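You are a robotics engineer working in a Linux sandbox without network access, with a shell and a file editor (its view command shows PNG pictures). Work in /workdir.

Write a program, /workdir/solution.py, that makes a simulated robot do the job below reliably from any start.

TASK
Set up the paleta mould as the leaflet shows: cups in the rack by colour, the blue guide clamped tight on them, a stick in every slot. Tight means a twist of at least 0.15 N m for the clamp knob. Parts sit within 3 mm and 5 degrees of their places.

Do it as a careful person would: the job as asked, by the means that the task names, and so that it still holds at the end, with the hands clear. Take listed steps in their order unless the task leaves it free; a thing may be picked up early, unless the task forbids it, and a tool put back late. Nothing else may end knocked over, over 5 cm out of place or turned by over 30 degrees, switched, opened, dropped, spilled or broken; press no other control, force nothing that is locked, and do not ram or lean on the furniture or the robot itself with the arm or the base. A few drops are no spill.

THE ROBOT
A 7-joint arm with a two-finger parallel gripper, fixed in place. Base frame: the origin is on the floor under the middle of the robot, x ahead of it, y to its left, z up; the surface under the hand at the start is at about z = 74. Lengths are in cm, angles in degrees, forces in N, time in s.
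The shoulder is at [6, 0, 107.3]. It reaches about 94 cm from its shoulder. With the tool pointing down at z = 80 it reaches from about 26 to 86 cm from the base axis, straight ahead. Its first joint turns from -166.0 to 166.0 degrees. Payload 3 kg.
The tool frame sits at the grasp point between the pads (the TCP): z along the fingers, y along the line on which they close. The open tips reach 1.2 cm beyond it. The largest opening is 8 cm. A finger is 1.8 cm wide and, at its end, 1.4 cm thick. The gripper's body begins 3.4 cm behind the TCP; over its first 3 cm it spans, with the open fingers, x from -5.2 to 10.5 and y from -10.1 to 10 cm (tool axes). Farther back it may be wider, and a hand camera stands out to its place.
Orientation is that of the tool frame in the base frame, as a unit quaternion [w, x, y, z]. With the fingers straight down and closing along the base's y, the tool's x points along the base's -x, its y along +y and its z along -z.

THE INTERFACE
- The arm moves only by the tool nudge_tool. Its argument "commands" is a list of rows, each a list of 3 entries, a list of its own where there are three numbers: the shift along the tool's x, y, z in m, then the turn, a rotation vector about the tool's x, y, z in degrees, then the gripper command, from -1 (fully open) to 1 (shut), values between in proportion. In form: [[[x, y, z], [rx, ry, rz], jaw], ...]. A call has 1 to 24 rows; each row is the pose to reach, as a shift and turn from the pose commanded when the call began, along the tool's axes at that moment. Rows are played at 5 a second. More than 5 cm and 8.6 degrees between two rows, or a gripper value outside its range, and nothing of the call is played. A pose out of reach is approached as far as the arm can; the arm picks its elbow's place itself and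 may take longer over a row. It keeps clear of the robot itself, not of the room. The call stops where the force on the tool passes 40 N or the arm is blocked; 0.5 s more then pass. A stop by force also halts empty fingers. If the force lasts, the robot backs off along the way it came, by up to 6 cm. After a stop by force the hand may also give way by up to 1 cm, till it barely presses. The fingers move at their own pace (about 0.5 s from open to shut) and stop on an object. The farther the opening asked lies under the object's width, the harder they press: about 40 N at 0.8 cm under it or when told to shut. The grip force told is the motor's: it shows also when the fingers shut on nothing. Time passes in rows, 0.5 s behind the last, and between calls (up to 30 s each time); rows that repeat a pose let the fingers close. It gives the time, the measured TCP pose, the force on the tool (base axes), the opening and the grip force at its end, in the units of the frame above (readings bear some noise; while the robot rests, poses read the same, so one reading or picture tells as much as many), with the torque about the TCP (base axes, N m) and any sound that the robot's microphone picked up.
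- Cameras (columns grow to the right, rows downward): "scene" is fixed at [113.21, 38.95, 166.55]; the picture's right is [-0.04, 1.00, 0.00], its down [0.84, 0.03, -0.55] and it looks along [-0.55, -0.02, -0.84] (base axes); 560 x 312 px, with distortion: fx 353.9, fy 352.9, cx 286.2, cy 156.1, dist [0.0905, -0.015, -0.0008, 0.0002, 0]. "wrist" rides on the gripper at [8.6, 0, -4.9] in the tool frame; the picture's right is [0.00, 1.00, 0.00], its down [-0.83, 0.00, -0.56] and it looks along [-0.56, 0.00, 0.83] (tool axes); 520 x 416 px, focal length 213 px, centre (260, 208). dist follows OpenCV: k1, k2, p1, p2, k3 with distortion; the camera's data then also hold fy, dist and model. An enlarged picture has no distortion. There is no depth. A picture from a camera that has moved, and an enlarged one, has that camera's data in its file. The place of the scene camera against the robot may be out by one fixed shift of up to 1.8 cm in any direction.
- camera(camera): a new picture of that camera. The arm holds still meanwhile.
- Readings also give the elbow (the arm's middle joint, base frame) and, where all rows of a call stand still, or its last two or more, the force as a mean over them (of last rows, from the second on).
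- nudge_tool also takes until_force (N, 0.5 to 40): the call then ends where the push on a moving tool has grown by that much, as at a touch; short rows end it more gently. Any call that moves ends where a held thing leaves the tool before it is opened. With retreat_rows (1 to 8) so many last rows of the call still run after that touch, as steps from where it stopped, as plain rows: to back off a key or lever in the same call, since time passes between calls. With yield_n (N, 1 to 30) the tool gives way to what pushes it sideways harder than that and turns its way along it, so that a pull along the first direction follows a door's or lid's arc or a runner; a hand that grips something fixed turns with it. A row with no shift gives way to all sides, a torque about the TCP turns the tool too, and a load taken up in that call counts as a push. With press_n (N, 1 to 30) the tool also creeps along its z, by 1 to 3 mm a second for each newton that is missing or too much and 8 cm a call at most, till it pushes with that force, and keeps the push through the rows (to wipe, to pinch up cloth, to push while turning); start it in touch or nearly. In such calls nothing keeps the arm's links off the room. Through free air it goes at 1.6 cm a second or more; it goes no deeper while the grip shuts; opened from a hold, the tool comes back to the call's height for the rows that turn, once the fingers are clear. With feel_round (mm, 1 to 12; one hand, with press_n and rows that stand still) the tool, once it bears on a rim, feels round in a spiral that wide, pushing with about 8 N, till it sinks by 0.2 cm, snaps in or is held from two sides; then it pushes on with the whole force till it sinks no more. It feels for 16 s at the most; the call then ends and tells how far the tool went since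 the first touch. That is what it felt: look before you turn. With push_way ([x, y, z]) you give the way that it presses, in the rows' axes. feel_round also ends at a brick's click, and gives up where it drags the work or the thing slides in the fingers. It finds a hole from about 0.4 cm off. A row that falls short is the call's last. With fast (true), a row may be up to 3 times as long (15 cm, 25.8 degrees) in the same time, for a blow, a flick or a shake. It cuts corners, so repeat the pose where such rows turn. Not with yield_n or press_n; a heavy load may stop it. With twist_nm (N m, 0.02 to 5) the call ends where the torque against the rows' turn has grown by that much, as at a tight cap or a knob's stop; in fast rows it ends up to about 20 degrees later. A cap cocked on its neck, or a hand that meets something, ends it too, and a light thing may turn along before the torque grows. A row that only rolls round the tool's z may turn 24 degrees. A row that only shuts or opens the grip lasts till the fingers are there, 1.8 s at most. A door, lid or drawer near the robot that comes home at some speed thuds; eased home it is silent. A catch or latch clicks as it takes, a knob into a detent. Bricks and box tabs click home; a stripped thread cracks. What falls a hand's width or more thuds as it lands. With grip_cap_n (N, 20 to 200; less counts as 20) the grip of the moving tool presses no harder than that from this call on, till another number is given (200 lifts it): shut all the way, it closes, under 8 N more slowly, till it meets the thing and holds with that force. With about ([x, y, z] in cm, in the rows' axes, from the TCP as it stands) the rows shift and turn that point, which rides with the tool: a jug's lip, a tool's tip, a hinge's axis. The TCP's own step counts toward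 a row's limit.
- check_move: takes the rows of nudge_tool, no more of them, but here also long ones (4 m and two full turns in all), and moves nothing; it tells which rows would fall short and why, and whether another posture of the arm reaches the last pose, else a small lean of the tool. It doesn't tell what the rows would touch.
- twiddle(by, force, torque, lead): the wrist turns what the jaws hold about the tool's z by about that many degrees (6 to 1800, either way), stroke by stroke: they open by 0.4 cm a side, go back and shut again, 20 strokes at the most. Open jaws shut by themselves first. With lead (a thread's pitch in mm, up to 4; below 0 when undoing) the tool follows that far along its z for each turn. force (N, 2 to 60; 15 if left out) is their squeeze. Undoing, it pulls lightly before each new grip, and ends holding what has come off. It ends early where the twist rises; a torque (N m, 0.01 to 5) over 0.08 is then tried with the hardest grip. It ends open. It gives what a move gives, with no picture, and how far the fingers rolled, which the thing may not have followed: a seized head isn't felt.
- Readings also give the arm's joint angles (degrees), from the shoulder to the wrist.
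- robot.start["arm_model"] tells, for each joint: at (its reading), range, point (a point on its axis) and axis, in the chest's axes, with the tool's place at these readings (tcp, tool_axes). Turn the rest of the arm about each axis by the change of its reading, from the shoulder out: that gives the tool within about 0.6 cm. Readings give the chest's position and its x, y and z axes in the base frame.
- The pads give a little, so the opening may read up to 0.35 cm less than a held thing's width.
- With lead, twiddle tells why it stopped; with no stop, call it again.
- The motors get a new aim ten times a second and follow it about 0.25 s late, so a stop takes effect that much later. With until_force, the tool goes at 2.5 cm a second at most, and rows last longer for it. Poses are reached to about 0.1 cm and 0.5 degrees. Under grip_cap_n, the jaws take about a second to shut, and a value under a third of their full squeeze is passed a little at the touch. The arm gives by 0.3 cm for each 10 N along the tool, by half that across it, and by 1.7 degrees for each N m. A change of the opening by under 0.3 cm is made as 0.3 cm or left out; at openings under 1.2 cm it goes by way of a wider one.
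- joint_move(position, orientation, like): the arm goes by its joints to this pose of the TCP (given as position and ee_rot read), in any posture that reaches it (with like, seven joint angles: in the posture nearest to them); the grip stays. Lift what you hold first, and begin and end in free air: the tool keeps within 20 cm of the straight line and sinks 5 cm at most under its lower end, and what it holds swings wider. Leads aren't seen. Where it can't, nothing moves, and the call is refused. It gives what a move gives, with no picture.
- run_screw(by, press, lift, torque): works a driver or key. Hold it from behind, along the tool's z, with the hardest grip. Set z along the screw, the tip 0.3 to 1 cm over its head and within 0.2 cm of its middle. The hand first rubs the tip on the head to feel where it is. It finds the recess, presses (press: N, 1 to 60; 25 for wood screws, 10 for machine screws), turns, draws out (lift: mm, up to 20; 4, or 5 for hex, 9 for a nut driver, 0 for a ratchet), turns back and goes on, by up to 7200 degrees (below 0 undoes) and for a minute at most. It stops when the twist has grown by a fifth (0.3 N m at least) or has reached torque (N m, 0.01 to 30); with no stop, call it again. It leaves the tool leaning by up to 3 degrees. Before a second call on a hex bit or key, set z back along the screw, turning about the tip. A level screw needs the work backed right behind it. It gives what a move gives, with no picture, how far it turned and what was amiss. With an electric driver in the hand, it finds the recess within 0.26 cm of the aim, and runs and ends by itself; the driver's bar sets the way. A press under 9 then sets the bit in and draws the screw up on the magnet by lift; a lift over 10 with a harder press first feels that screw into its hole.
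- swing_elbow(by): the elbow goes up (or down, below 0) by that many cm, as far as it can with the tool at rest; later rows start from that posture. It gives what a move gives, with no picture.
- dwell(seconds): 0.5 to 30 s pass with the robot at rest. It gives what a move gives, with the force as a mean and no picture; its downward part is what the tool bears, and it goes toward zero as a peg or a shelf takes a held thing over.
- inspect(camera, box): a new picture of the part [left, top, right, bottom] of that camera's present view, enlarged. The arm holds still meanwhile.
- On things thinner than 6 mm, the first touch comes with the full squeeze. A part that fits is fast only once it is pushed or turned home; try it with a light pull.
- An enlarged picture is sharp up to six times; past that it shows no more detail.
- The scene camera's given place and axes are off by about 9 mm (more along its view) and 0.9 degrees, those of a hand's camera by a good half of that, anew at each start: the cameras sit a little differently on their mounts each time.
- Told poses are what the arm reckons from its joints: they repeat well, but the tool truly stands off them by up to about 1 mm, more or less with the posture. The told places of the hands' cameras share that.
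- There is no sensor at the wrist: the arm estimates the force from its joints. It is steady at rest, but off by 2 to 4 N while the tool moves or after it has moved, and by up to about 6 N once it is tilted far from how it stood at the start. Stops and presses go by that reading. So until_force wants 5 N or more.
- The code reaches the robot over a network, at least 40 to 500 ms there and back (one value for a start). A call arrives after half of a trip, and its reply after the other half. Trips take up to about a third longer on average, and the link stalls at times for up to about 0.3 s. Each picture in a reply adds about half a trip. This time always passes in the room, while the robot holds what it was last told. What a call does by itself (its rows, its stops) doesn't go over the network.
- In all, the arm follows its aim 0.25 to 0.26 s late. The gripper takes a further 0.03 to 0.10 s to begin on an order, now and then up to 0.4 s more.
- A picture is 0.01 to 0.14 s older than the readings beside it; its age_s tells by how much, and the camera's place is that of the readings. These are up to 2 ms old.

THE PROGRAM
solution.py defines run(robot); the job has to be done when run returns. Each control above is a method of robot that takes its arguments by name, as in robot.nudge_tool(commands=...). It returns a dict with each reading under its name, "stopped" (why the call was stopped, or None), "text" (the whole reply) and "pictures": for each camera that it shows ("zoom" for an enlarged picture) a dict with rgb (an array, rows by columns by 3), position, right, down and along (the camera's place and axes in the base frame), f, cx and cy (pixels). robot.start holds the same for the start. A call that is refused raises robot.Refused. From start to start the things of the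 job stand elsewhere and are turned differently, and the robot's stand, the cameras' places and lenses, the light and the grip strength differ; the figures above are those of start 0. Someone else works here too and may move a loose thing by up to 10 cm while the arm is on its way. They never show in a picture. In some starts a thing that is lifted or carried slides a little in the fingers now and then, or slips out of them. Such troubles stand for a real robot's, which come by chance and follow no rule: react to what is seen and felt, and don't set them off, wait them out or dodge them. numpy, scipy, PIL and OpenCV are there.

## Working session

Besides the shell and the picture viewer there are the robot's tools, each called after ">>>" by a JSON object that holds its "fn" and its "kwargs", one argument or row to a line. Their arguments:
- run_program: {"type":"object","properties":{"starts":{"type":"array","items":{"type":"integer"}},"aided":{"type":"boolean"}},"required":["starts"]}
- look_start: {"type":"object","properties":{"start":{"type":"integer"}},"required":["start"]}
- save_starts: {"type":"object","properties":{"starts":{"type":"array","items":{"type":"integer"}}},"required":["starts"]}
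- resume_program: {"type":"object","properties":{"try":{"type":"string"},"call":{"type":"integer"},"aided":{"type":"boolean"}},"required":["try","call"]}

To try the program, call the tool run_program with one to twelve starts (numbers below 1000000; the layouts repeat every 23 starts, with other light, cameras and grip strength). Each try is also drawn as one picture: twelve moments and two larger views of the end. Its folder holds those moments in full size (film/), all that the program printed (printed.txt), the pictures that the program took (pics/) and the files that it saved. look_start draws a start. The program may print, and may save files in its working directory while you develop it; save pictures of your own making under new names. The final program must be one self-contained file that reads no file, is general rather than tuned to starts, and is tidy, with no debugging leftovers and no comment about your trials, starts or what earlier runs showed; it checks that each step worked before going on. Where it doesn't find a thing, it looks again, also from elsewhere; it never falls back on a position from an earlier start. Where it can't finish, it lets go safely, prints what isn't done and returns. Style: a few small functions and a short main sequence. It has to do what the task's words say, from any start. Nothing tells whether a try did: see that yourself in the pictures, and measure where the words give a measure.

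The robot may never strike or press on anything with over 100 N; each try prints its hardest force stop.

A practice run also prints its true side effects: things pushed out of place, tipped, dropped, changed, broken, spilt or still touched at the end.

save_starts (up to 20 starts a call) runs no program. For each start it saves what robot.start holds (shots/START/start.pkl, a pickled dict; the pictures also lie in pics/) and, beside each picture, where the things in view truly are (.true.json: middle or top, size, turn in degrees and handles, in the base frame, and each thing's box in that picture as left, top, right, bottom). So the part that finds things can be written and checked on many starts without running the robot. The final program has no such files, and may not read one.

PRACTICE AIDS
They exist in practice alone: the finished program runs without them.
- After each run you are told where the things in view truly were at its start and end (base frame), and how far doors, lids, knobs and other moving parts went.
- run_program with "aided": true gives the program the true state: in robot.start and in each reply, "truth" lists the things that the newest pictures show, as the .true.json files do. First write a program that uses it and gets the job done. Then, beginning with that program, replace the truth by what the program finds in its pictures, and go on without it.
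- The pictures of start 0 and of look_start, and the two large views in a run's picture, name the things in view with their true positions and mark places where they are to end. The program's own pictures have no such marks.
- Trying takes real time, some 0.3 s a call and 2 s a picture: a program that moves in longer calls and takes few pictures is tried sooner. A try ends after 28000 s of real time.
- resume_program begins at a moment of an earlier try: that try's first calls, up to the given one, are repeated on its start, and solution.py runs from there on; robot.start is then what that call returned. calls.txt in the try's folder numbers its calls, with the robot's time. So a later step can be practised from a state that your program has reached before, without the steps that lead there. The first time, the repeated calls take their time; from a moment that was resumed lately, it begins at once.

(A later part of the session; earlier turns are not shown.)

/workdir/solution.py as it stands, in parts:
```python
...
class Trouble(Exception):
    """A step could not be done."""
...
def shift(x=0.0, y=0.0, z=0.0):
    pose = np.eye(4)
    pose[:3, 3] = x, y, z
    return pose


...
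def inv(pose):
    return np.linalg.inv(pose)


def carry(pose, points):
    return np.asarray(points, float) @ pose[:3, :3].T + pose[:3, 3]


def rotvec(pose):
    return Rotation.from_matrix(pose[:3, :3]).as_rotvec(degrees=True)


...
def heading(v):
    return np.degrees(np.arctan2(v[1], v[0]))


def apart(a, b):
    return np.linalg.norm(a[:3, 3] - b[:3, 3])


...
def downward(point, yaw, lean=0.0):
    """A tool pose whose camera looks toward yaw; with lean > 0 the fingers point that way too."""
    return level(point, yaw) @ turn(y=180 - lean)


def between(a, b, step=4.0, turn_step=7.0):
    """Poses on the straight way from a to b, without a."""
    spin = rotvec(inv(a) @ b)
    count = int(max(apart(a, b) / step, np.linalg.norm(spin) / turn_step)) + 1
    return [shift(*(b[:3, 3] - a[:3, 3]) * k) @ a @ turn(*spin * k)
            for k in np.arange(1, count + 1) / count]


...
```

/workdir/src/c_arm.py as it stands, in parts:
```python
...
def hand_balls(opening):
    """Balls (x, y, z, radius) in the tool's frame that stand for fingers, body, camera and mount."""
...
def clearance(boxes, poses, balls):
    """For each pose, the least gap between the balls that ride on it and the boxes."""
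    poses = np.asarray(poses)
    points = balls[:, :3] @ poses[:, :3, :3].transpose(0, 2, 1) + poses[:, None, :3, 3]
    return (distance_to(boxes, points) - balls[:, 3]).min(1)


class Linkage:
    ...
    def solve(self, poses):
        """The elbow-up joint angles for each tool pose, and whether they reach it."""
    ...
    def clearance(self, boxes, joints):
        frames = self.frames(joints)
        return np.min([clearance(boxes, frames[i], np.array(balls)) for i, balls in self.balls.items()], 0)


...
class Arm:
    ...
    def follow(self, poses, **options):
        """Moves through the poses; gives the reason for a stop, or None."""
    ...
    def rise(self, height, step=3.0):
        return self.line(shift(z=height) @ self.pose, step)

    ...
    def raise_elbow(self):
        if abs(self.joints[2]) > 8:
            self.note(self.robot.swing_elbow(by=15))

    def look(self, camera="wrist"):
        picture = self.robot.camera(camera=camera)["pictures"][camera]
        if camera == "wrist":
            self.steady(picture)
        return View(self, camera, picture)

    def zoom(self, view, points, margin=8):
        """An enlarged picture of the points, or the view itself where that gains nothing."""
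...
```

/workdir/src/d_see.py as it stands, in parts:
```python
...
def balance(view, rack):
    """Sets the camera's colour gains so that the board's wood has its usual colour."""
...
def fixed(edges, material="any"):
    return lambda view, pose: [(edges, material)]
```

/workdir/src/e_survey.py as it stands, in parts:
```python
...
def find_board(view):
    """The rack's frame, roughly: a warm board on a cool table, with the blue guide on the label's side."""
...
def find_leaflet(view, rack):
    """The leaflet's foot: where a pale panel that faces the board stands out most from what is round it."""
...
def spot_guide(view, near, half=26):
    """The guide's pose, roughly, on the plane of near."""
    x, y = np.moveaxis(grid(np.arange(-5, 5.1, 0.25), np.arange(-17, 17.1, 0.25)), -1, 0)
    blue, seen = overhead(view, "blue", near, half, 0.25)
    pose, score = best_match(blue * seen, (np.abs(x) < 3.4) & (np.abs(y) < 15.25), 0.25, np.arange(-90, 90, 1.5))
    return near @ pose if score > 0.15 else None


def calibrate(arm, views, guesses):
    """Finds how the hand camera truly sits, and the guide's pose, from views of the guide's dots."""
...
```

View /workdir/v/a.png

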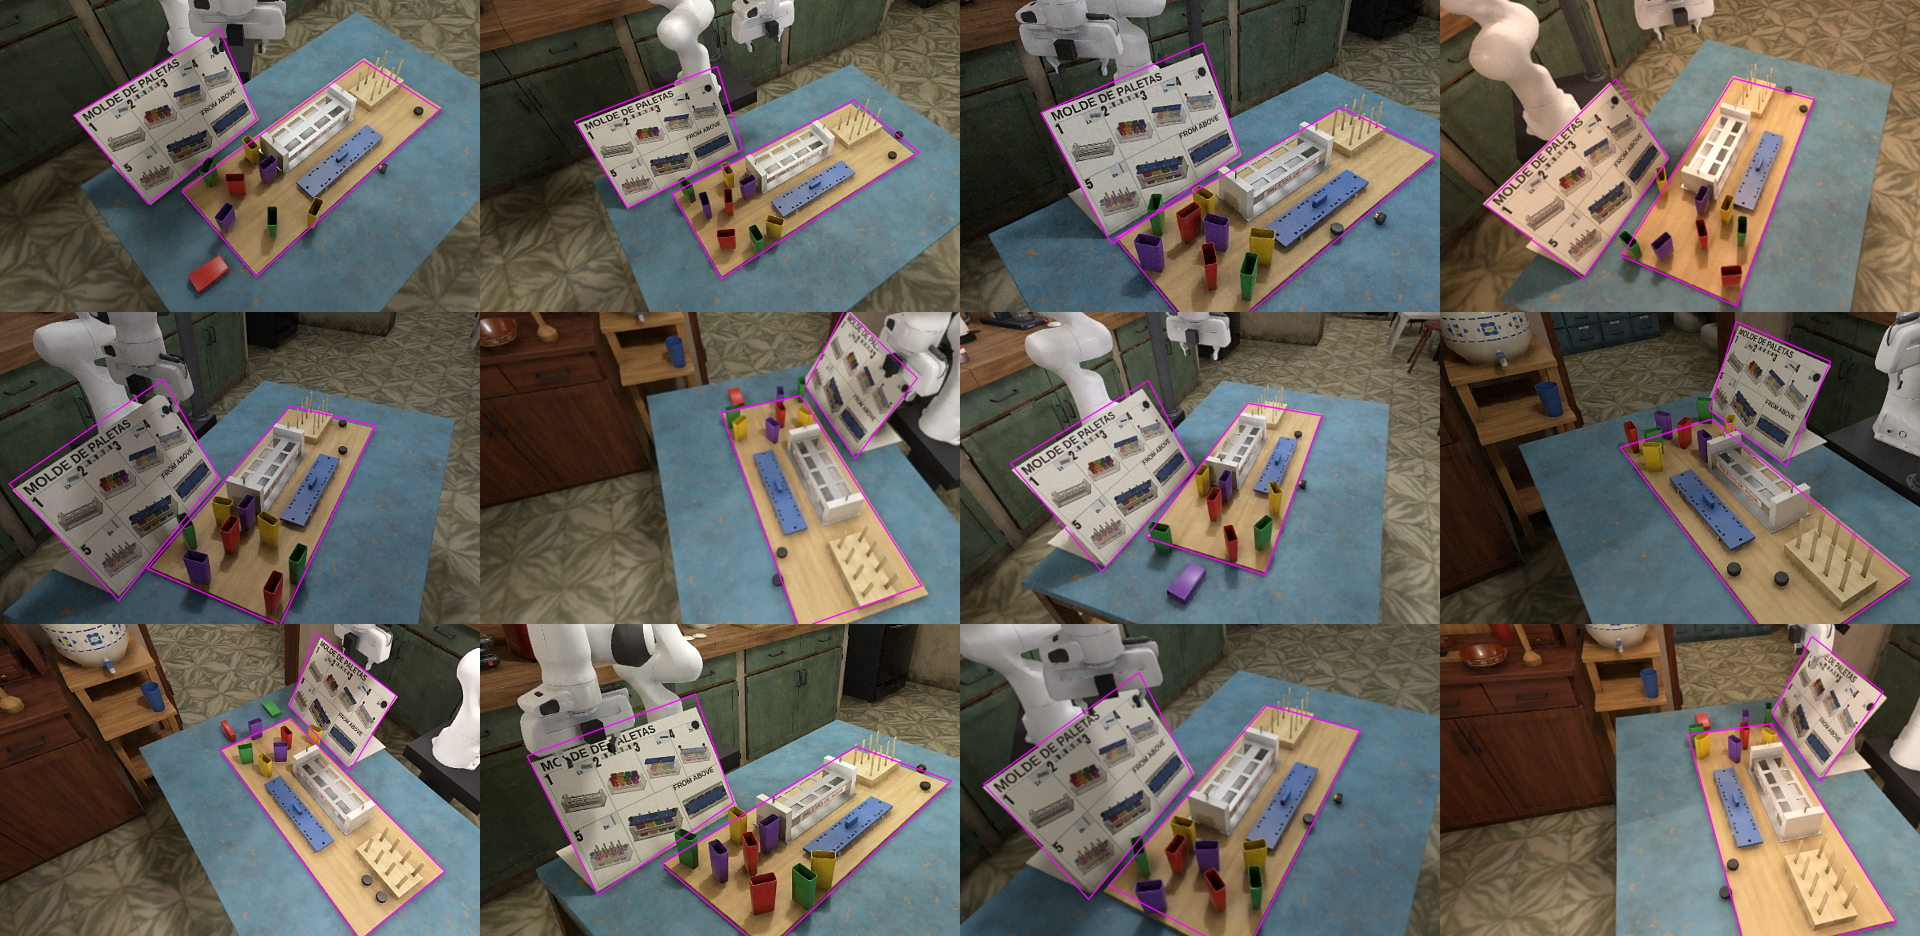

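```bash
cd /workdir; cat > src/g_bench.py <<'E'


# ---------------------------------------------------------------- the bench: what stands where, and safe ways between

class Bench:
    """What is known about the table, and moves that keep clear of it."""

    def __init__(self, robot):
        self.arm = Arm(robot)
        self.rack = self.leaflet = self.holder = None
        self.things = []
        self.held = None
        self.unsurveyed = True

    def obstacles(self, without=()):
        boxes = [box(self.rack, *corners) for corners in [TABLE, BOARD] + RACK_BOXES]
        boxes.append(box(self.leaflet @ LEAFLET_FACE, (-LEAFLET_HEIGHT / 2, -LEAFLET_WIDTH / 2, -0.5),
                         (LEAFLET_HEIGHT / 2, LEAFLET_WIDTH / 2, 0.3)))
        boxes.append(box(self.leaflet, (-20, -LEAFLET_WIDTH / 2, 0), (-8, LEAFLET_WIDTH / 2, 20)))
        if self.unsurveyed:
            return boxes + [box(self.rack, (-14, -55, 0), (30, 45, 12))]
        boxes.append(box(self.holder, *HOLDER))
        return boxes + [box(thing.pose, *corners) for thing in self.things
                        if thing not in without and thing is not self.held for corners in thing.kind.boxes]

    def gaps(self, poses, joints, boxes, opening=None):
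        """The gaps that the hand with its load, and the arm, leave at each pose."""
        balls = hand_balls(self.arm.width if opening is None else opening)
        if self.held:
            load = self.held.kind.balls
            balls = np.concatenate([balls, np.column_stack([carry(self.held.in_hand, load[:, :3]), load[:, 3]])])
        return clearance(boxes, poses, balls), self.arm.linkage.clearance(boxes, joints)

    def route(self, goal, height):
        """Three legs to the goal: up to that height, across by the joints, and down."""
        arm = self.arm
        high = [shift(z=max(height - pose[2, 3], 0)) @ pose for pose in (arm.pose, goal)]
        legs = [between(arm.pose, high[0], 3), None, between(high[1], goal, 3)]
        joints, reached = arm.linkage.solve([arm.pose] + legs[0] + [high[1]] + legs[2])
        split = len(legs[0]) + 1
        joints[:split, 6] += np.round((arm.joints[6] - joints[:split, 6]) / 360) * 360
        change = joints[split] - joints[split - 1]
        count = int((np.abs(change) / [3, 3, 5, 5, 6, 6, 6]).max()) + 1
        across = joints[split - 1] + np.outer(np.arange(1, count + 1) / count, change)
        legs[1] = list(arm.linkage.poses(across[:-1])) + [high[1]]
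        return legs, np.concatenate([joints[:split], across, joints[split + 1:]]), reached[split:].all()

    def travel(self, goal):
        """Goes to a pose in free air by the lowest clear way."""
        arm, boxes, best = self.arm, self.obstacles(), (-99, None)
        lowest = min(arm.pose[2, 3], goal[2, 3])
        for height in lowest + np.array([0, 2, 4, 6, 9, 12, 16, 21, 27, 34, 42]):
            legs, joints, reached = self.route(goal, height)
            hand, links = self.gaps([arm.pose] + sum(legs, []), joints, boxes)
            spare = min(hand.min() - min(1.5, hand[0] - 0.05, hand[-1] - 0.05), links.min() - min(3, links[0] - 0.2, links[-1] - 0.2))
            if reached and spare > best[0]:
                best = spare, legs
            if best[0] >= 0:
                break
        if best[0] < -0.7:
            raise Trouble("no clear way for the arm")
        for leg in best[1]:
            if apart(arm.pose, leg[-1]) > 0.25 or np.linalg.norm(rotvec(inv(arm.pose) @ leg[-1])) > 0.5:
                stop = arm.follow([pose for a, b in zip([arm.pose] + leg, leg) for pose in between(a, b, 4.6, 8)])
                if stop:
                    raise Trouble(f"a move was stopped: {stop}")
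                if leg is best[1][1]:
                    arm.raise_elbow()

    def bearing(self, point):
        return heading(point - self.arm.linkage.shoulder)

    def view_of(self, point, distance, yaw, lean=0.0):
        """Looks at a point with the hand camera, from as near to the wished stand as the arm can."""
        mount, stands = self.arm.mounts[0], []
        for farther, swing, tilt in itertools.product((0, 4, 9, 16), (0, 20, -20, 45, -45, 80, -80), (0, 12, -12, 26)):
            pose = downward((0, 0, 0), self.bearing(point) + yaw + swing, lean + tilt)
            pose[:3, 3] = point - carry(pose @ mount, (distance + farther) * Z)
            stands.append((farther / 4 + abs(swing) / 20 + abs(tilt) / 12, pose))
        poses = [pose for _, pose in sorted(stands, key=lambda stand: stand[0])]
        joints, reached = self.arm.linkage.solve(poses)
        hand, links = self.gaps(poses, joints, self.obstacles())
        good = np.flatnonzero(reached & (hand > 2) & (links > (5 if self.unsurveyed else 3)))
        if not len(good):
            raise Trouble("no place to look from")
        self.travel(poses[good[0]])
        return self.arm.look()
E
cat > dev/t3.py <<'E'


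def survey(bench):
    arm = bench.arm
    arm.rise(max(116 - arm.pose[2, 3], 1))
    scene = arm.look("scene")
    bench.rack = find_board(scene)
    bench.leaflet = find_leaflet(scene, bench.rack)
    guide, views, guesses, racks = bench.rack @ shift(14, 0, 2), [], [], []
    for distance, yaw, lean in ((28, 0, 0), (27, 70, 0), (27, -70, 0), (30, 0, -20)):
        view = bench.view_of(carry(bench.rack, (8, 0, 3)), distance, yaw, lean)
        if not views:
            balance(view, bench.rack)
        guess = spot_guide(view, guide)
        print(pz(inv(guide) @ guess), arm.joints)
        views.append(arm.zoom(view, carry(guess, DOTS), 12))
        guesses.append(guess)
        racks.append(arm.zoom(view, carry(guess @ shift(-14, 0, -2), RACK_EDGES)))
    guide = calibrate(arm, views, guesses)
    print('skew', pz(arm.skew['wrist']), 'guide', pz(guide))
    rack, share = fit(racks, guide @ shift(-14, 0, -2), fixed(RACK_EDGES), (1, 1, 0, 0, 0, 1), (0.6, 0.3, 0.15, 0.1))
    print('rack', pz(inv(guide) @ rack), share)
    bench.rack = rack
    over = []
    for point, yaw in (((5, -28, 3), 60), ((5, -30, 3), 0), ((5, -32, 3), -60), ((14, 18, 0), -50), ((14, 18, 0), 50)):
        over.append(bench.view_of(carry(rack, point), 36, yaw, -5))
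        print(pz(inv(rack) @ arm.pose), arm.joints)
    scene = arm.look("scene")
    zs = [arm.zoom(scene, carry(rack, RACK_EDGES), 20), arm.zoom(scene, carry(bench.leaflet, LEAFLET_EDGES))]
    import pickle
    robot, arm.robot = arm.robot, None
    strip = lambda v: {k: x for k, x in v.__dict__.items() if k not in ('arm', 'tints')}
    pickle.dump(dict(skew=arm.skew, gain=arm.gain, mounts=arm.mounts, rack=rack, guide=guide, leaflet=bench.leaflet, **{k: [strip(v) for v in vs] for k, vs in dict(views=views, racks=racks, over=over, scene=[scene] + zs).items()}), open('log.pkl', 'wb'))

def pz(P): return np.r_[P[:3,3],rotvec(P)].round(2)

def run(robot):
    import sys, contextlib
    np.set_printoptions(suppress=True)
    with open('out.txt','w') as f, contextlib.redirect_stdout(f):
        survey(Bench(robot))
E
cat src/[a-y]_*.py dev/t3.py > solution.py
```

```text
(no output)
```

>>> {"fn": "run_program", "kwargs": {
  "starts": [2,7,8,9]
}}

```text
start 2: the program ran to its end; ended at 52 s after 37 calls; force stops 0; side effects: none; picture: runs/009_start2/film.png
truly, at the start (base frame, cm): red paleta cup middle [66.5, 19.2, 79.6], turned -148.0 degrees; paleta stick middle [35.2, 60.0, 80.9], turned 135.0 degrees; red paleta cup middle [89.7, 13.4, 76.4], turned -49.0 degrees; paleta stick middle [31.0, 55.8, 80.9], turned 135.0 degrees; yellow paleta cup middle [59.0, 20.6, 79.6], turned 2.0 degrees; paleta stick middle [32.3, 63.0, 80.9], turned 135.0 degrees; yellow paleta cup middle [79.2, 34.8, 79.6], turned -57.0 degrees; paleta stick middle [28.0, 58.7, 80.9], turned 135.0 degrees; green paleta cup middle [81.6, 23.6, 79.6], turned 139.0 degrees; paleta stick middle [29.3, 65.9, 80.9], turned 135.0 degrees; green paleta cup middle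 [73.5, 10.1, 79.6], turned -84.0 degrees; paleta stick middle [25.1, 61.7, 80.9], turned 135.0 degrees; purple paleta cup middle [68.5, 29.8, 79.6], turned -158.0 degrees; paleta stick middle [26.3, 68.9, 80.9], turned 135.0 degrees; purple paleta cup middle [78.6, 16.5, 79.6], turned 64.0 degrees; paleta stick middle [22.1, 64.7, 80.9], turned 135.0 degrees
truly, at the end (base frame, cm): red paleta cup middle [66.5, 19.2, 79.6], turned -148.0 degrees; paleta stick middle [35.2, 60.0, 80.9], turned 135.0 degrees; red paleta cup middle [89.7, 13.4, 76.4], turned -49.0 degrees; paleta stick middle [31.0, 55.8, 80.9], turned 135.0 degrees; yellow paleta cup middle [59.0, 20.6, 79.6], turned 2.0 degrees; paleta stick middle [32.3, 63.0, 80.9], turned 135.0 degrees; yellow paleta cup middle [79.2, 34.8, 79.6], turned -57.0 degrees; paleta stick middle [28.0, 58.7, 80.9], turned 135.0 degrees; green paleta cup middle [81.6, 23.6, 79.6], turned 139.0 degrees; paleta stick middle [29.3, 65.9, 80.9], turned 135.0 degrees; green paleta cup middle [73.5, 10.1, 79.6], turned -84.0 degrees; paleta stick middle [25.1, 61.7, 80.9], turned 135.0 degrees; purple paleta cup middle [68.5, 29.8, 79.6], turned -158.0 degrees; purple paleta cup middle [78.6, 16.5, 79.6], turned 64.0 degrees; paleta stick middle [22.1, 64.7, 80.9], turned 135.0 degrees; stick guide middle [58.0, 49.5, 77.9], turned 135.0 degrees

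start 7: the program ran to its end; ended at 45 s after 37 calls; force stops 0; side effects: none; picture: runs/009_start7/film.png
truly, at the start (base frame, cm): red paleta cup middle [56.4, -32.9, 79.6], turned -167.0 degrees; paleta stick middle [62.3, 17.5, 80.9], turned 90.0 degrees; red paleta cup middle [77.2, -40.3, 79.6], turned -91.0 degrees; paleta stick middle [56.3, 17.5, 80.9], turned 90.0 degrees; yellow paleta cup middle [53.0, -25.5, 79.6], turned 90.0 degrees; paleta stick middle [62.3, 21.7, 80.9], turned 90.0 degrees; yellow paleta cup middle [75.6, -27.3, 79.6], turned 84.0 degrees; paleta stick middle [56.3, 21.7, 80.9], turned 90.0 degrees; green paleta cup middle [68.0, -33.5, 79.6], turned 90.0 degrees; paleta stick middle [62.3, 25.9, 80.9], turned 90.0 degrees; green paleta cup middle [53.0, -41.5, 79.6], turned 90.0 degrees; paleta stick middle [56.3, 25.9, 80.9], turned 90.0 degrees; purple paleta cup middle [63.8, -27.5, 79.6], turned -80.0 degrees; paleta stick middle [62.3, 30.1, 80.9], turned 90.0 degrees; purple paleta cup middle [62.7, -41.7, 79.6], turned 50.0 degrees; paleta stick middle [56.3, 30.1, 80.9], turned 90.0 degrees
truly, at the end (base frame, cm): red paleta cup middle [56.4, -32.9, 79.6], turned -167.0 degrees; paleta stick middle [62.3, 17.5, 80.9], turned 90.0 degrees; red paleta cup middle [77.2, -40.3, 79.6], turned -91.0 degrees; paleta stick middle [56.3, 17.5, 80.9], turned 90.0 degrees; yellow paleta cup middle [53.0, -25.5, 79.6], turned 90.0 degrees; paleta stick middle [62.3, 21.7, 80.9], turned 90.0 degrees; yellow paleta cup middle [75.6, -27.3, 79.6], turned 84.0 degrees; paleta stick middle [56.3, 21.7, 80.9], turned 90.0 degrees; green paleta cup middle [68.0, -33.5, 79.6], turned 90.0 degrees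; paleta stick middle [62.3, 25.9, 80.9], turned 90.0 degrees; green paleta cup middle [53.0, -41.5, 79.6], turned 90.0 degrees; paleta stick middle [56.3, 25.9, 80.9], turned 90.0 degrees; purple paleta cup middle [63.8, -27.5, 79.6], turned -80.0 degrees; paleta stick middle [62.3, 30.1, 80.9], turned 90.0 degrees; purple paleta cup middle [62.7, -41.7, 79.6], turned 50.0 degrees; paleta stick middle [56.3, 30.1, 80.9], turned 90.0 degrees

start 8: the program ran to its end; ended at 44 s after 37 calls; force stops 0; side effects: none; picture: runs/009_start8/film.png
truly, at the start (base frame, cm): red paleta cup middle [68.1, 27.4, 79.6], turned 138.0 degrees; paleta stick middle [35.2, 67.1, 80.9], turned 135.0 degrees; red paleta cup middle [79.1, 33.1, 79.6], turned -165.0 degrees; paleta stick middle [31.0, 62.8, 80.9], turned 135.0 degrees; yellow paleta cup middle [62.6, 29.8, 79.6], turned -127.0 degrees; paleta stick middle [32.3, 70.0, 80.9], turned 135.0 degrees; yellow paleta cup middle [73.6, 43.1, 79.6], turned 84.0 degrees; paleta stick middle [28.0, 65.8, 80.9], turned 135.0 degrees; green paleta cup middle [80.9, 40.7, 79.6], turned -11.0 degrees; paleta stick middle [29.3, 73.0, 80.9], turned 135.0 degrees; green paleta cup middle [66.0, 19.8, 79.6], turned -178.0 degrees; paleta stick middle [25.1, 68.8, 80.9], turned 135.0 degrees; purple paleta cup middle [70.5, 33.4, 79.6], turned 74.0 degrees; paleta stick middle [26.3, 76.0, 80.9], turned 135.0 degrees; purple paleta cup middle [76.4, 20.8, 79.6], turned 79.0 degrees; paleta stick middle [22.1, 71.7, 80.9], turned 135.0 degrees
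truly, at the end (base frame, cm): red paleta cup middle [68.1, 27.4, 79.6], turned 138.0 degrees; paleta stick middle [35.2, 67.1, 80.9], turned 135.0 degrees; red paleta cup middle [79.1, 33.1, 79.6], turned -165.0 degrees; paleta stick middle [31.0, 62.8, 80.9], turned 135.0 degrees; yellow paleta cup middle [62.6, 29.8, 79.6], turned -127.0 degrees; paleta stick middle [32.3, 70.0, 80.9], turned 135.0 degrees; yellow paleta cup middle [73.6, 43.1, 79.6], turned 84.0 degrees; paleta stick middle [28.0, 65.8, 80.9], turned 135.0 degrees; green paleta cup middle [80.9, 40.7, 79.6], turned -11.0 degrees; paleta stick middle [29.3, 73.0, 80.9], turned 135.0 degrees; green paleta cup middle [66.0, 19.8, 79.6], turned -178.0 degrees; paleta stick middle [25.1, 68.8, 80.9], turned 135.0 degrees; purple paleta cup middle [70.5, 33.4, 79.6], turned 74.0 degrees; paleta stick middle [26.3, 76.0, 80.9], turned 135.0 degrees; purple paleta cup middle [76.4, 20.8, 79.6], turned 79.0 degrees; paleta stick middle [22.1, 71.7, 80.9], turned 135.0 degrees

start 9: the program ran to its end; ended at 53 s after 38 calls; force stops 0; side effects: none; picture: runs/009_start9/film.png
truly, at the start (base frame, cm): red paleta cup middle [66.9, 31.8, 79.6], turned -8.0 degrees; paleta stick middle [28.2, 67.1, 80.9], turned 135.0 degrees; red paleta cup middle [79.8, 34.6, 79.6], turned 73.0 degrees; paleta stick middle [23.9, 62.8, 80.9], turned 135.0 degrees; yellow paleta cup middle [46.8, 26.7, 79.6], turned 169.0 degrees; paleta stick middle [25.2, 70.0, 80.9], turned 135.0 degrees; yellow paleta cup middle [62.6, 40.6, 79.6], turned 135.0 degrees; paleta stick middle [21.0, 65.8, 80.9], turned 135.0 degrees; green paleta cup middle [70.1, 41.8, 79.6], turned 154.0 degrees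; paleta stick middle [22.3, 73.0, 80.9], turned 135.0 degrees; green paleta cup middle [62.7, 14.1, 79.6], turned 27.0 degrees; paleta stick middle [18.0, 68.8, 80.9], turned 135.0 degrees; purple paleta cup middle [57.3, 35.3, 79.6], turned 135.0 degrees; paleta stick middle [19.3, 76.0, 80.9], turned 135.0 degrees; purple paleta cup middle [66.3, 21.5, 79.6], turned -67.0 degrees; paleta stick middle [15.0, 71.7, 80.9], turned 135.0 degrees
truly, at the end (base frame, cm): red paleta cup middle [66.9, 31.8, 79.6], turned -8.0 degrees; paleta stick middle [28.2, 67.1, 80.9], turned 135.0 degrees; red paleta cup middle [79.8, 34.6, 79.6], turned 73.0 degrees; paleta stick middle [23.9, 62.8, 80.9], turned 135.0 degrees; yellow paleta cup middle [46.8, 26.7, 79.6], turned 169.0 degrees; paleta stick middle [25.2, 70.0, 80.9], turned 135.0 degrees; yellow paleta cup middle [62.6, 40.6, 79.6], turned 135.0 degrees; paleta stick middle [21.0, 65.8, 80.9], turned 135.0 degrees; green paleta cup middle [70.1, 41.8, 79.6], turned 154.0 degrees; paleta stick middle [22.3, 73.0, 80.9], turned 135.0 degrees; green paleta cup middle [62.7, 14.1, 79.6], turned 27.0 degrees; paleta stick middle [18.0, 68.8, 80.9], turned 135.0 degrees; purple paleta cup middle [57.3, 35.3, 79.6], turned 135.0 degrees; paleta stick middle [19.3, 76.0, 80.9], turned 135.0 degrees; purple paleta cup middle [66.3, 21.5, 79.6], turned -67.0 degrees; stick guide middle [50.9, 56.6, 77.9], turned 135.0 degrees
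```

```bash
cd /workdir; for d in $(ls -d runs/* | tail -4); do echo $d; cat $d/out.txt | sed 's/  */ /g' | sed -n 4,8p; done
```

```text
runs/009_start2
[-1.25 -0.25 0. 0. 0. -0. ] [38.2 38.9 8. 70.1 -4.7 91.6 2.4]
skew [-0.03 -0.04 0.28 0.41 0.4 -0.62] guide [58.04 49.48 77.12 0. 0. 45.5 ]
rack [-13.99 0.03 -2. 0. 0. -0.05] 0.83649516
[ -2.92 -33.42 28.78 51.73 -167.46 2.35] [ 8.6 21.3 5.7 94. -7.1 66.9 -63. ]
[ -3.4 -25.62 28.92 -41.16 -170.19 -1.71] [ 16.5 15.2 1.9 102. -0.6 67.8 0.5]
runs/009_start7
[-1. 1. 0. 0. 0. -0.] [ 0.2 24.5 -7.9 93.2 2.7 82.5 -2. ]
skew [ 0.38 -0.23 0.98 -0.45 0.01 -0.16] guide [70.94 -6.06 77.07 0. 0. -0.37]
rack [-13.99 -0.01 -2. 0. 0. -0.01] 0.84204674
[ -3.36 -32.38 28.92 43.34 -169.73 1.75] [-23.5 13.8 -15.5 105.4 -1. 63.4 -66.4]
[ -2.85 -25.12 28.9 -49.01 -168.19 -1.69] [-15.9 8.7 -17.7 111.6 2.6 65. -1.9]
runs/009_start8
[-0.75 2.5 0. 0. 0. 0. ] [ 40.9 52.5 9.7 46.9 -7. 101.2 2.3]
skew [ 0.38 -0.17 -0.22 -0.31 -0.66 0.81] guide [58.08 56.4 77.18 0. 0. 43.74]
rack [-13.99 -0.01 -2. 0. 0. 0.01] 0.8725765
[ -2.05 -34.1 28.94 61.25 -164.3 2.75] [ 10.1 25.1 10.9 88.3 -9.8 69.4 -60.9]
[ -3.83 -26.78 28.87 -31.11 -172.34 -1.52] [17.6 18.3 6.3 97.7 -2. 69.1 1.2]
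runs/009_start9
[-0.75 1.5 0. 0. 0. -0. ] [57.7 36.3 -9.7 74.6 5. 90. -3. ]
skew [-0.21 0.95 -0.44 0.06 0.43 -0.41] guide [50.98 56.61 77.17 0. 0. 45.28]
rack [-14.01 0.02 -2. 0. 0. 0.01] 0.7338878
[ -1.72 -34.21 28.9 63.04 -163.77 2.84] [ 32.9 15.1 -12.7 103.2 -1.3 63.8 -66.2]
[ -3.76 -27.02 29.13 -29.15 -172.7 -1.37] [ 39.2 8.9 -14.1 110.7 2.4 65.6 -2. ]
```

```bash
cd /workdir && ls -la . src dev runs && cat src/a_geom.py src/b_parts.py
```

```text
.:
total 72
drwxr-xr-x  9 agent agent  4096 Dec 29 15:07 .
drwxr-xr-x 22 root  root   4096 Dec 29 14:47 ..
drwxr-xr-x  2 agent agent  4096 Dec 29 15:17 dev
drwxr-xr-x  2 agent agent  4096 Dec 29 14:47 pics
drwxr-xr-x 11 agent agent  4096 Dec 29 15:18 runs
drwxr-xr-x 45 agent agent  4096 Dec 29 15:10 shots
-rw-r--r--  1 agent agent 34519 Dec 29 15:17 solution.py
drwxr-xr-x  2 agent agent  4096 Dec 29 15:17 src
drwxr-xr-x  3 agent agent  4096 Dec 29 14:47 start0
drwxr-xr-x  2 agent agent  4096 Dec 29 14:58 v

dev:
total 72
drwxr-xr-x 2 agent agent 4096 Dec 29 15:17 .
drwxr-xr-x 9 agent agent 4096 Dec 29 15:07 ..
-rw-r--r-- 1 agent agent 2419 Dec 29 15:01 ba0.py
-rw-r--r-- 1 agent agent 1440 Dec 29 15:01 ba1.py
-rw-r--r-- 1 agent agent  256 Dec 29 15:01 c0.npy
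-rw-r--r-- 1 agent agent 1898 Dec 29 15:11 col.py
-rw-r--r-- 1 agent agent 1105 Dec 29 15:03 g1.py
-rw-r--r-- 1 agent agent  853 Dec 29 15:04 g2.py
-rw-r--r-- 1 agent agent 1512 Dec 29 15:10 g3.py
-rw-r--r-- 1 agent agent 2454 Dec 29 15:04 geo.py
-rw-r--r-- 1 agent agent 1142 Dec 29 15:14 lib.py
-rw-r--r-- 1 agent agent  632 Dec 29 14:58 m.py
-rw-r--r-- 1 agent agent  924 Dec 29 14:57 mont.py
-rw-r--r-- 1 agent agent 1865 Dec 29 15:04 shots.py
-rw-r--r-- 1 agent agent 1565 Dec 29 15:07 t1.py
-rw-r--r-- 1 agent agent  770 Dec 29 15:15 t2.py
-rw-r--r-- 1 agent agent 2085 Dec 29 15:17 t3.py
-rw-r--r-- 1 agent agent 1030 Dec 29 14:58 tab.py

runs:
total 44
drwxr-xr-x 11 agent agent 4096 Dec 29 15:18 .
drwxr-xr-x  9 agent agent 4096 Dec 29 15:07 ..
drwxr-xr-x  3 agent agent 4096 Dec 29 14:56 002_start1
drwxr-xr-x  4 agent agent 4096 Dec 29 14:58 004_start0
drwxr-xr-x  4 agent agent 4096 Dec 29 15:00 005_start0
drwxr-xr-x  4 agent agent 4096 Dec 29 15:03 006_start0
drwxr-xr-x  4 agent agent 4096 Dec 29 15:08 007_start1
drwxr-xr-x  4 agent agent 4096 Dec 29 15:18 009_start2
drwxr-xr-x  4 agent agent 4096 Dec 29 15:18 009_start7
drwxr-xr-x  4 agent agent 4096 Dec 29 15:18 009_start8
drwxr-xr-x  4 agent agent 4096 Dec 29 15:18 009_start9

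src:
total 56
drwxr-xr-x 2 agent agent 4096 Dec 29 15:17 .
drwxr-xr-x 9 agent agent 4096 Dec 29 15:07 ..
-rw-r--r-- 1 agent agent 1962 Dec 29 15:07 a_geom.py
-rw-r--r-- 1 agent agent 2483 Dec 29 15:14 b_parts.py
-rw-r--r-- 1 agent agent 8591 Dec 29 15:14 c_arm.py
-rw-r--r-- 1 agent agent 9021 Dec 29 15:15 d_see.py
-rw-r--r-- 1 agent agent 5555 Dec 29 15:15 e_survey.py
-rw-r--r-- 1 agent agent 4822 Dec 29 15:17 g_bench.py
"""Sets up the paleta mould: cups by colour, guide, two clamp knobs, eight sticks.

Lengths are in cm and angles in degrees; poses are 4x4 matrices in the base frame.
"""
import itertools

import cv2
import numpy as np
from scipy.optimize import least_squares
from scipy.spatial.transform import Rotation

X, Y, Z = np.eye(3)


class Trouble(Exception):
    """A step could not be done."""


# ---------------------------------------------------------------- poses

def shift(x=0.0, y=0.0, z=0.0):
    pose = np.eye(4)
    pose[:3, 3] = x, y, z
    return pose


def turn(x=0.0, y=0.0, z=0.0):
    """The pose that turns by a rotation vector."""
    pose = np.eye(4)
    pose[:3, :3] = cv2.Rodrigues(np.radians([x, y, z]).astype(float))[0]
    return pose


def inv(pose):
    return np.linalg.inv(pose)


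def carry(pose, points):
    return np.asarray(points, float) @ pose[:3, :3].T + pose[:3, 3]


def rotvec(pose):
    return Rotation.from_matrix(pose[:3, :3]).as_rotvec(degrees=True)


def unit(v):
    return v / np.maximum(np.linalg.norm(v, axis=-1, keepdims=True), 1e-9)


def angle(a, b):
    return np.degrees(np.arccos(np.clip(unit(a) @ unit(b), -1, 1)))


def heading(v):
    return np.degrees(np.arctan2(v[1], v[0]))


def apart(a, b):
    return np.linalg.norm(a[:3, 3] - b[:3, 3])


def level(point, yaw):
    return shift(*point) @ turn(z=yaw)


def downward(point, yaw, lean=0.0):
    """A tool pose whose camera looks toward yaw; with lean > 0 the fingers point that way too."""
    return level(point, yaw) @ turn(y=180 - lean)


def between(a, b, step=4.0, turn_step=7.0):
    """Poses on the straight way from a to b, without a."""
    spin = rotvec(inv(a) @ b)
    count = int(max(apart(a, b) / step, np.linalg.norm(spin) / turn_step)) + 1
    return [shift(*(b[:3, 3] - a[:3, 3]) * k) @ a @ turn(*spin * k)
            for k in np.arange(1, count + 1) / count]


def grid(*axes):
    return np.stack(np.meshgrid(*axes, indexing="ij"), -1)


# ---------------------------------------------------------------- what the things look like
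# The rack's frame lies on the board, under the rack's middle: x toward its label, y along it.

BOARD_HEIGHT = 75.2
TABLE_DROP = 1.2
TABLE = (-32.0, -60.0, -6.0), (48.0, 60.0, -TABLE_DROP)
BOARD = (-11.0, -39.9, -TABLE_DROP), (21.8, 39.9, 0.0)
RACK_BOXES = [((-6.0, -15.4, 0), (6.0, 15.4, 0.3)), ((-5.2, -13.2, 0), (5.2, 13.2, 6.2)),
              ((-5.2, 13.1, 0), (5.2, 15.3, 9.3)), ((-5.2, -15.3, 0), (5.2, -13.1, 9.3)),
              ((-0.3, 13.9, 9), (0.3, 14.5, 11.5)), ((-0.3, -14.5, 9), (0.3, -13.9, 11.5))]
COLUMNS = (-9.3, -3.1, 3.1, 9.3)
PLACES = [(x, y) for y in COLUMNS for x in (-2.6, 2.6)]
STUDS = (-14.2, 14.2)
WINDOW_TOP, BLOCK_TOP, STUD_TOP = 6.15, 9.3, 11.5
GUIDE_THICK = 0.5
DOTS = np.array([(x, y + side, 0) for x in (-2.4, 2.4) for y in COLUMNS for side in (-1.55, 1.55)])
HOLDER = (-4.8, -8.4, 0.0), (4.8, 8.4, 3.0)
POCKETS = [(x, y) for y in (-6.3, -2.1, 2.1, 6.3) for x in (-3.0, 3.0)]
LEAFLET_WIDTH, LEAFLET_HEIGHT, LEAFLET_LEAN = 42.6, 31.6, 21.5
WOOD = np.array([190.0, 157.0, 112.0])
COLOURS = ("red", "yellow", "green", "purple")


def outline(half_x, half_y, z=0.0, x=0.0, y=0.0):
    """The four edges of a level rectangle, each as its two ends, counter-clockwise."""
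    corners = np.array([(x + a * half_x, y + b * half_y, z) for a, b in ((1, 1), (-1, 1), (-1, -1), (1, -1))])
    return np.stack([corners, np.roll(corners, -1, 0)], 1)


def ring(half_x, half_y, z, radius, count=16):
    """Points round a level rectangle with rounded corners."""
    a = (np.arange(count) + 0.5) * 2 * np.pi / count
    return np.stack([np.sign(np.cos(a)) * (half_x - radius) + radius * np.cos(a),
                     np.sign(np.sin(a)) * (half_y - radius) + radius * np.sin(a), np.full(count, z)], 1)


def box(pose, low, high):
    """An obstacle: the pose of its middle and its half sizes."""
    low, high = np.array(low, float), np.array(high, float)
    return pose @ shift(*(low + high) / 2), (high - low) / 2


RACK_EDGES = np.concatenate([outline(1.25, 2.54, WINDOW_TOP, x, y) for x, y in PLACES]
                            + [outline(5.2, 1.08, BLOCK_TOP, 0, y) for y in STUDS])
BOARD_EDGES = outline(16.4, 39.9, 0, 5.4)
GUIDE_EDGES = outline(3.4, 15.25)
HOLDER_EDGES = outline(4.8, 8.4, 3.0)
LEAFLET_FACE = turn(y=-LEAFLET_LEAN) @ shift(z=LEAFLET_HEIGHT / 2) @ turn(y=90)
LEAFLET_EDGES = carry(LEAFLET_FACE, outline(LEAFLET_HEIGHT / 2, LEAFLET_WIDTH / 2))
```

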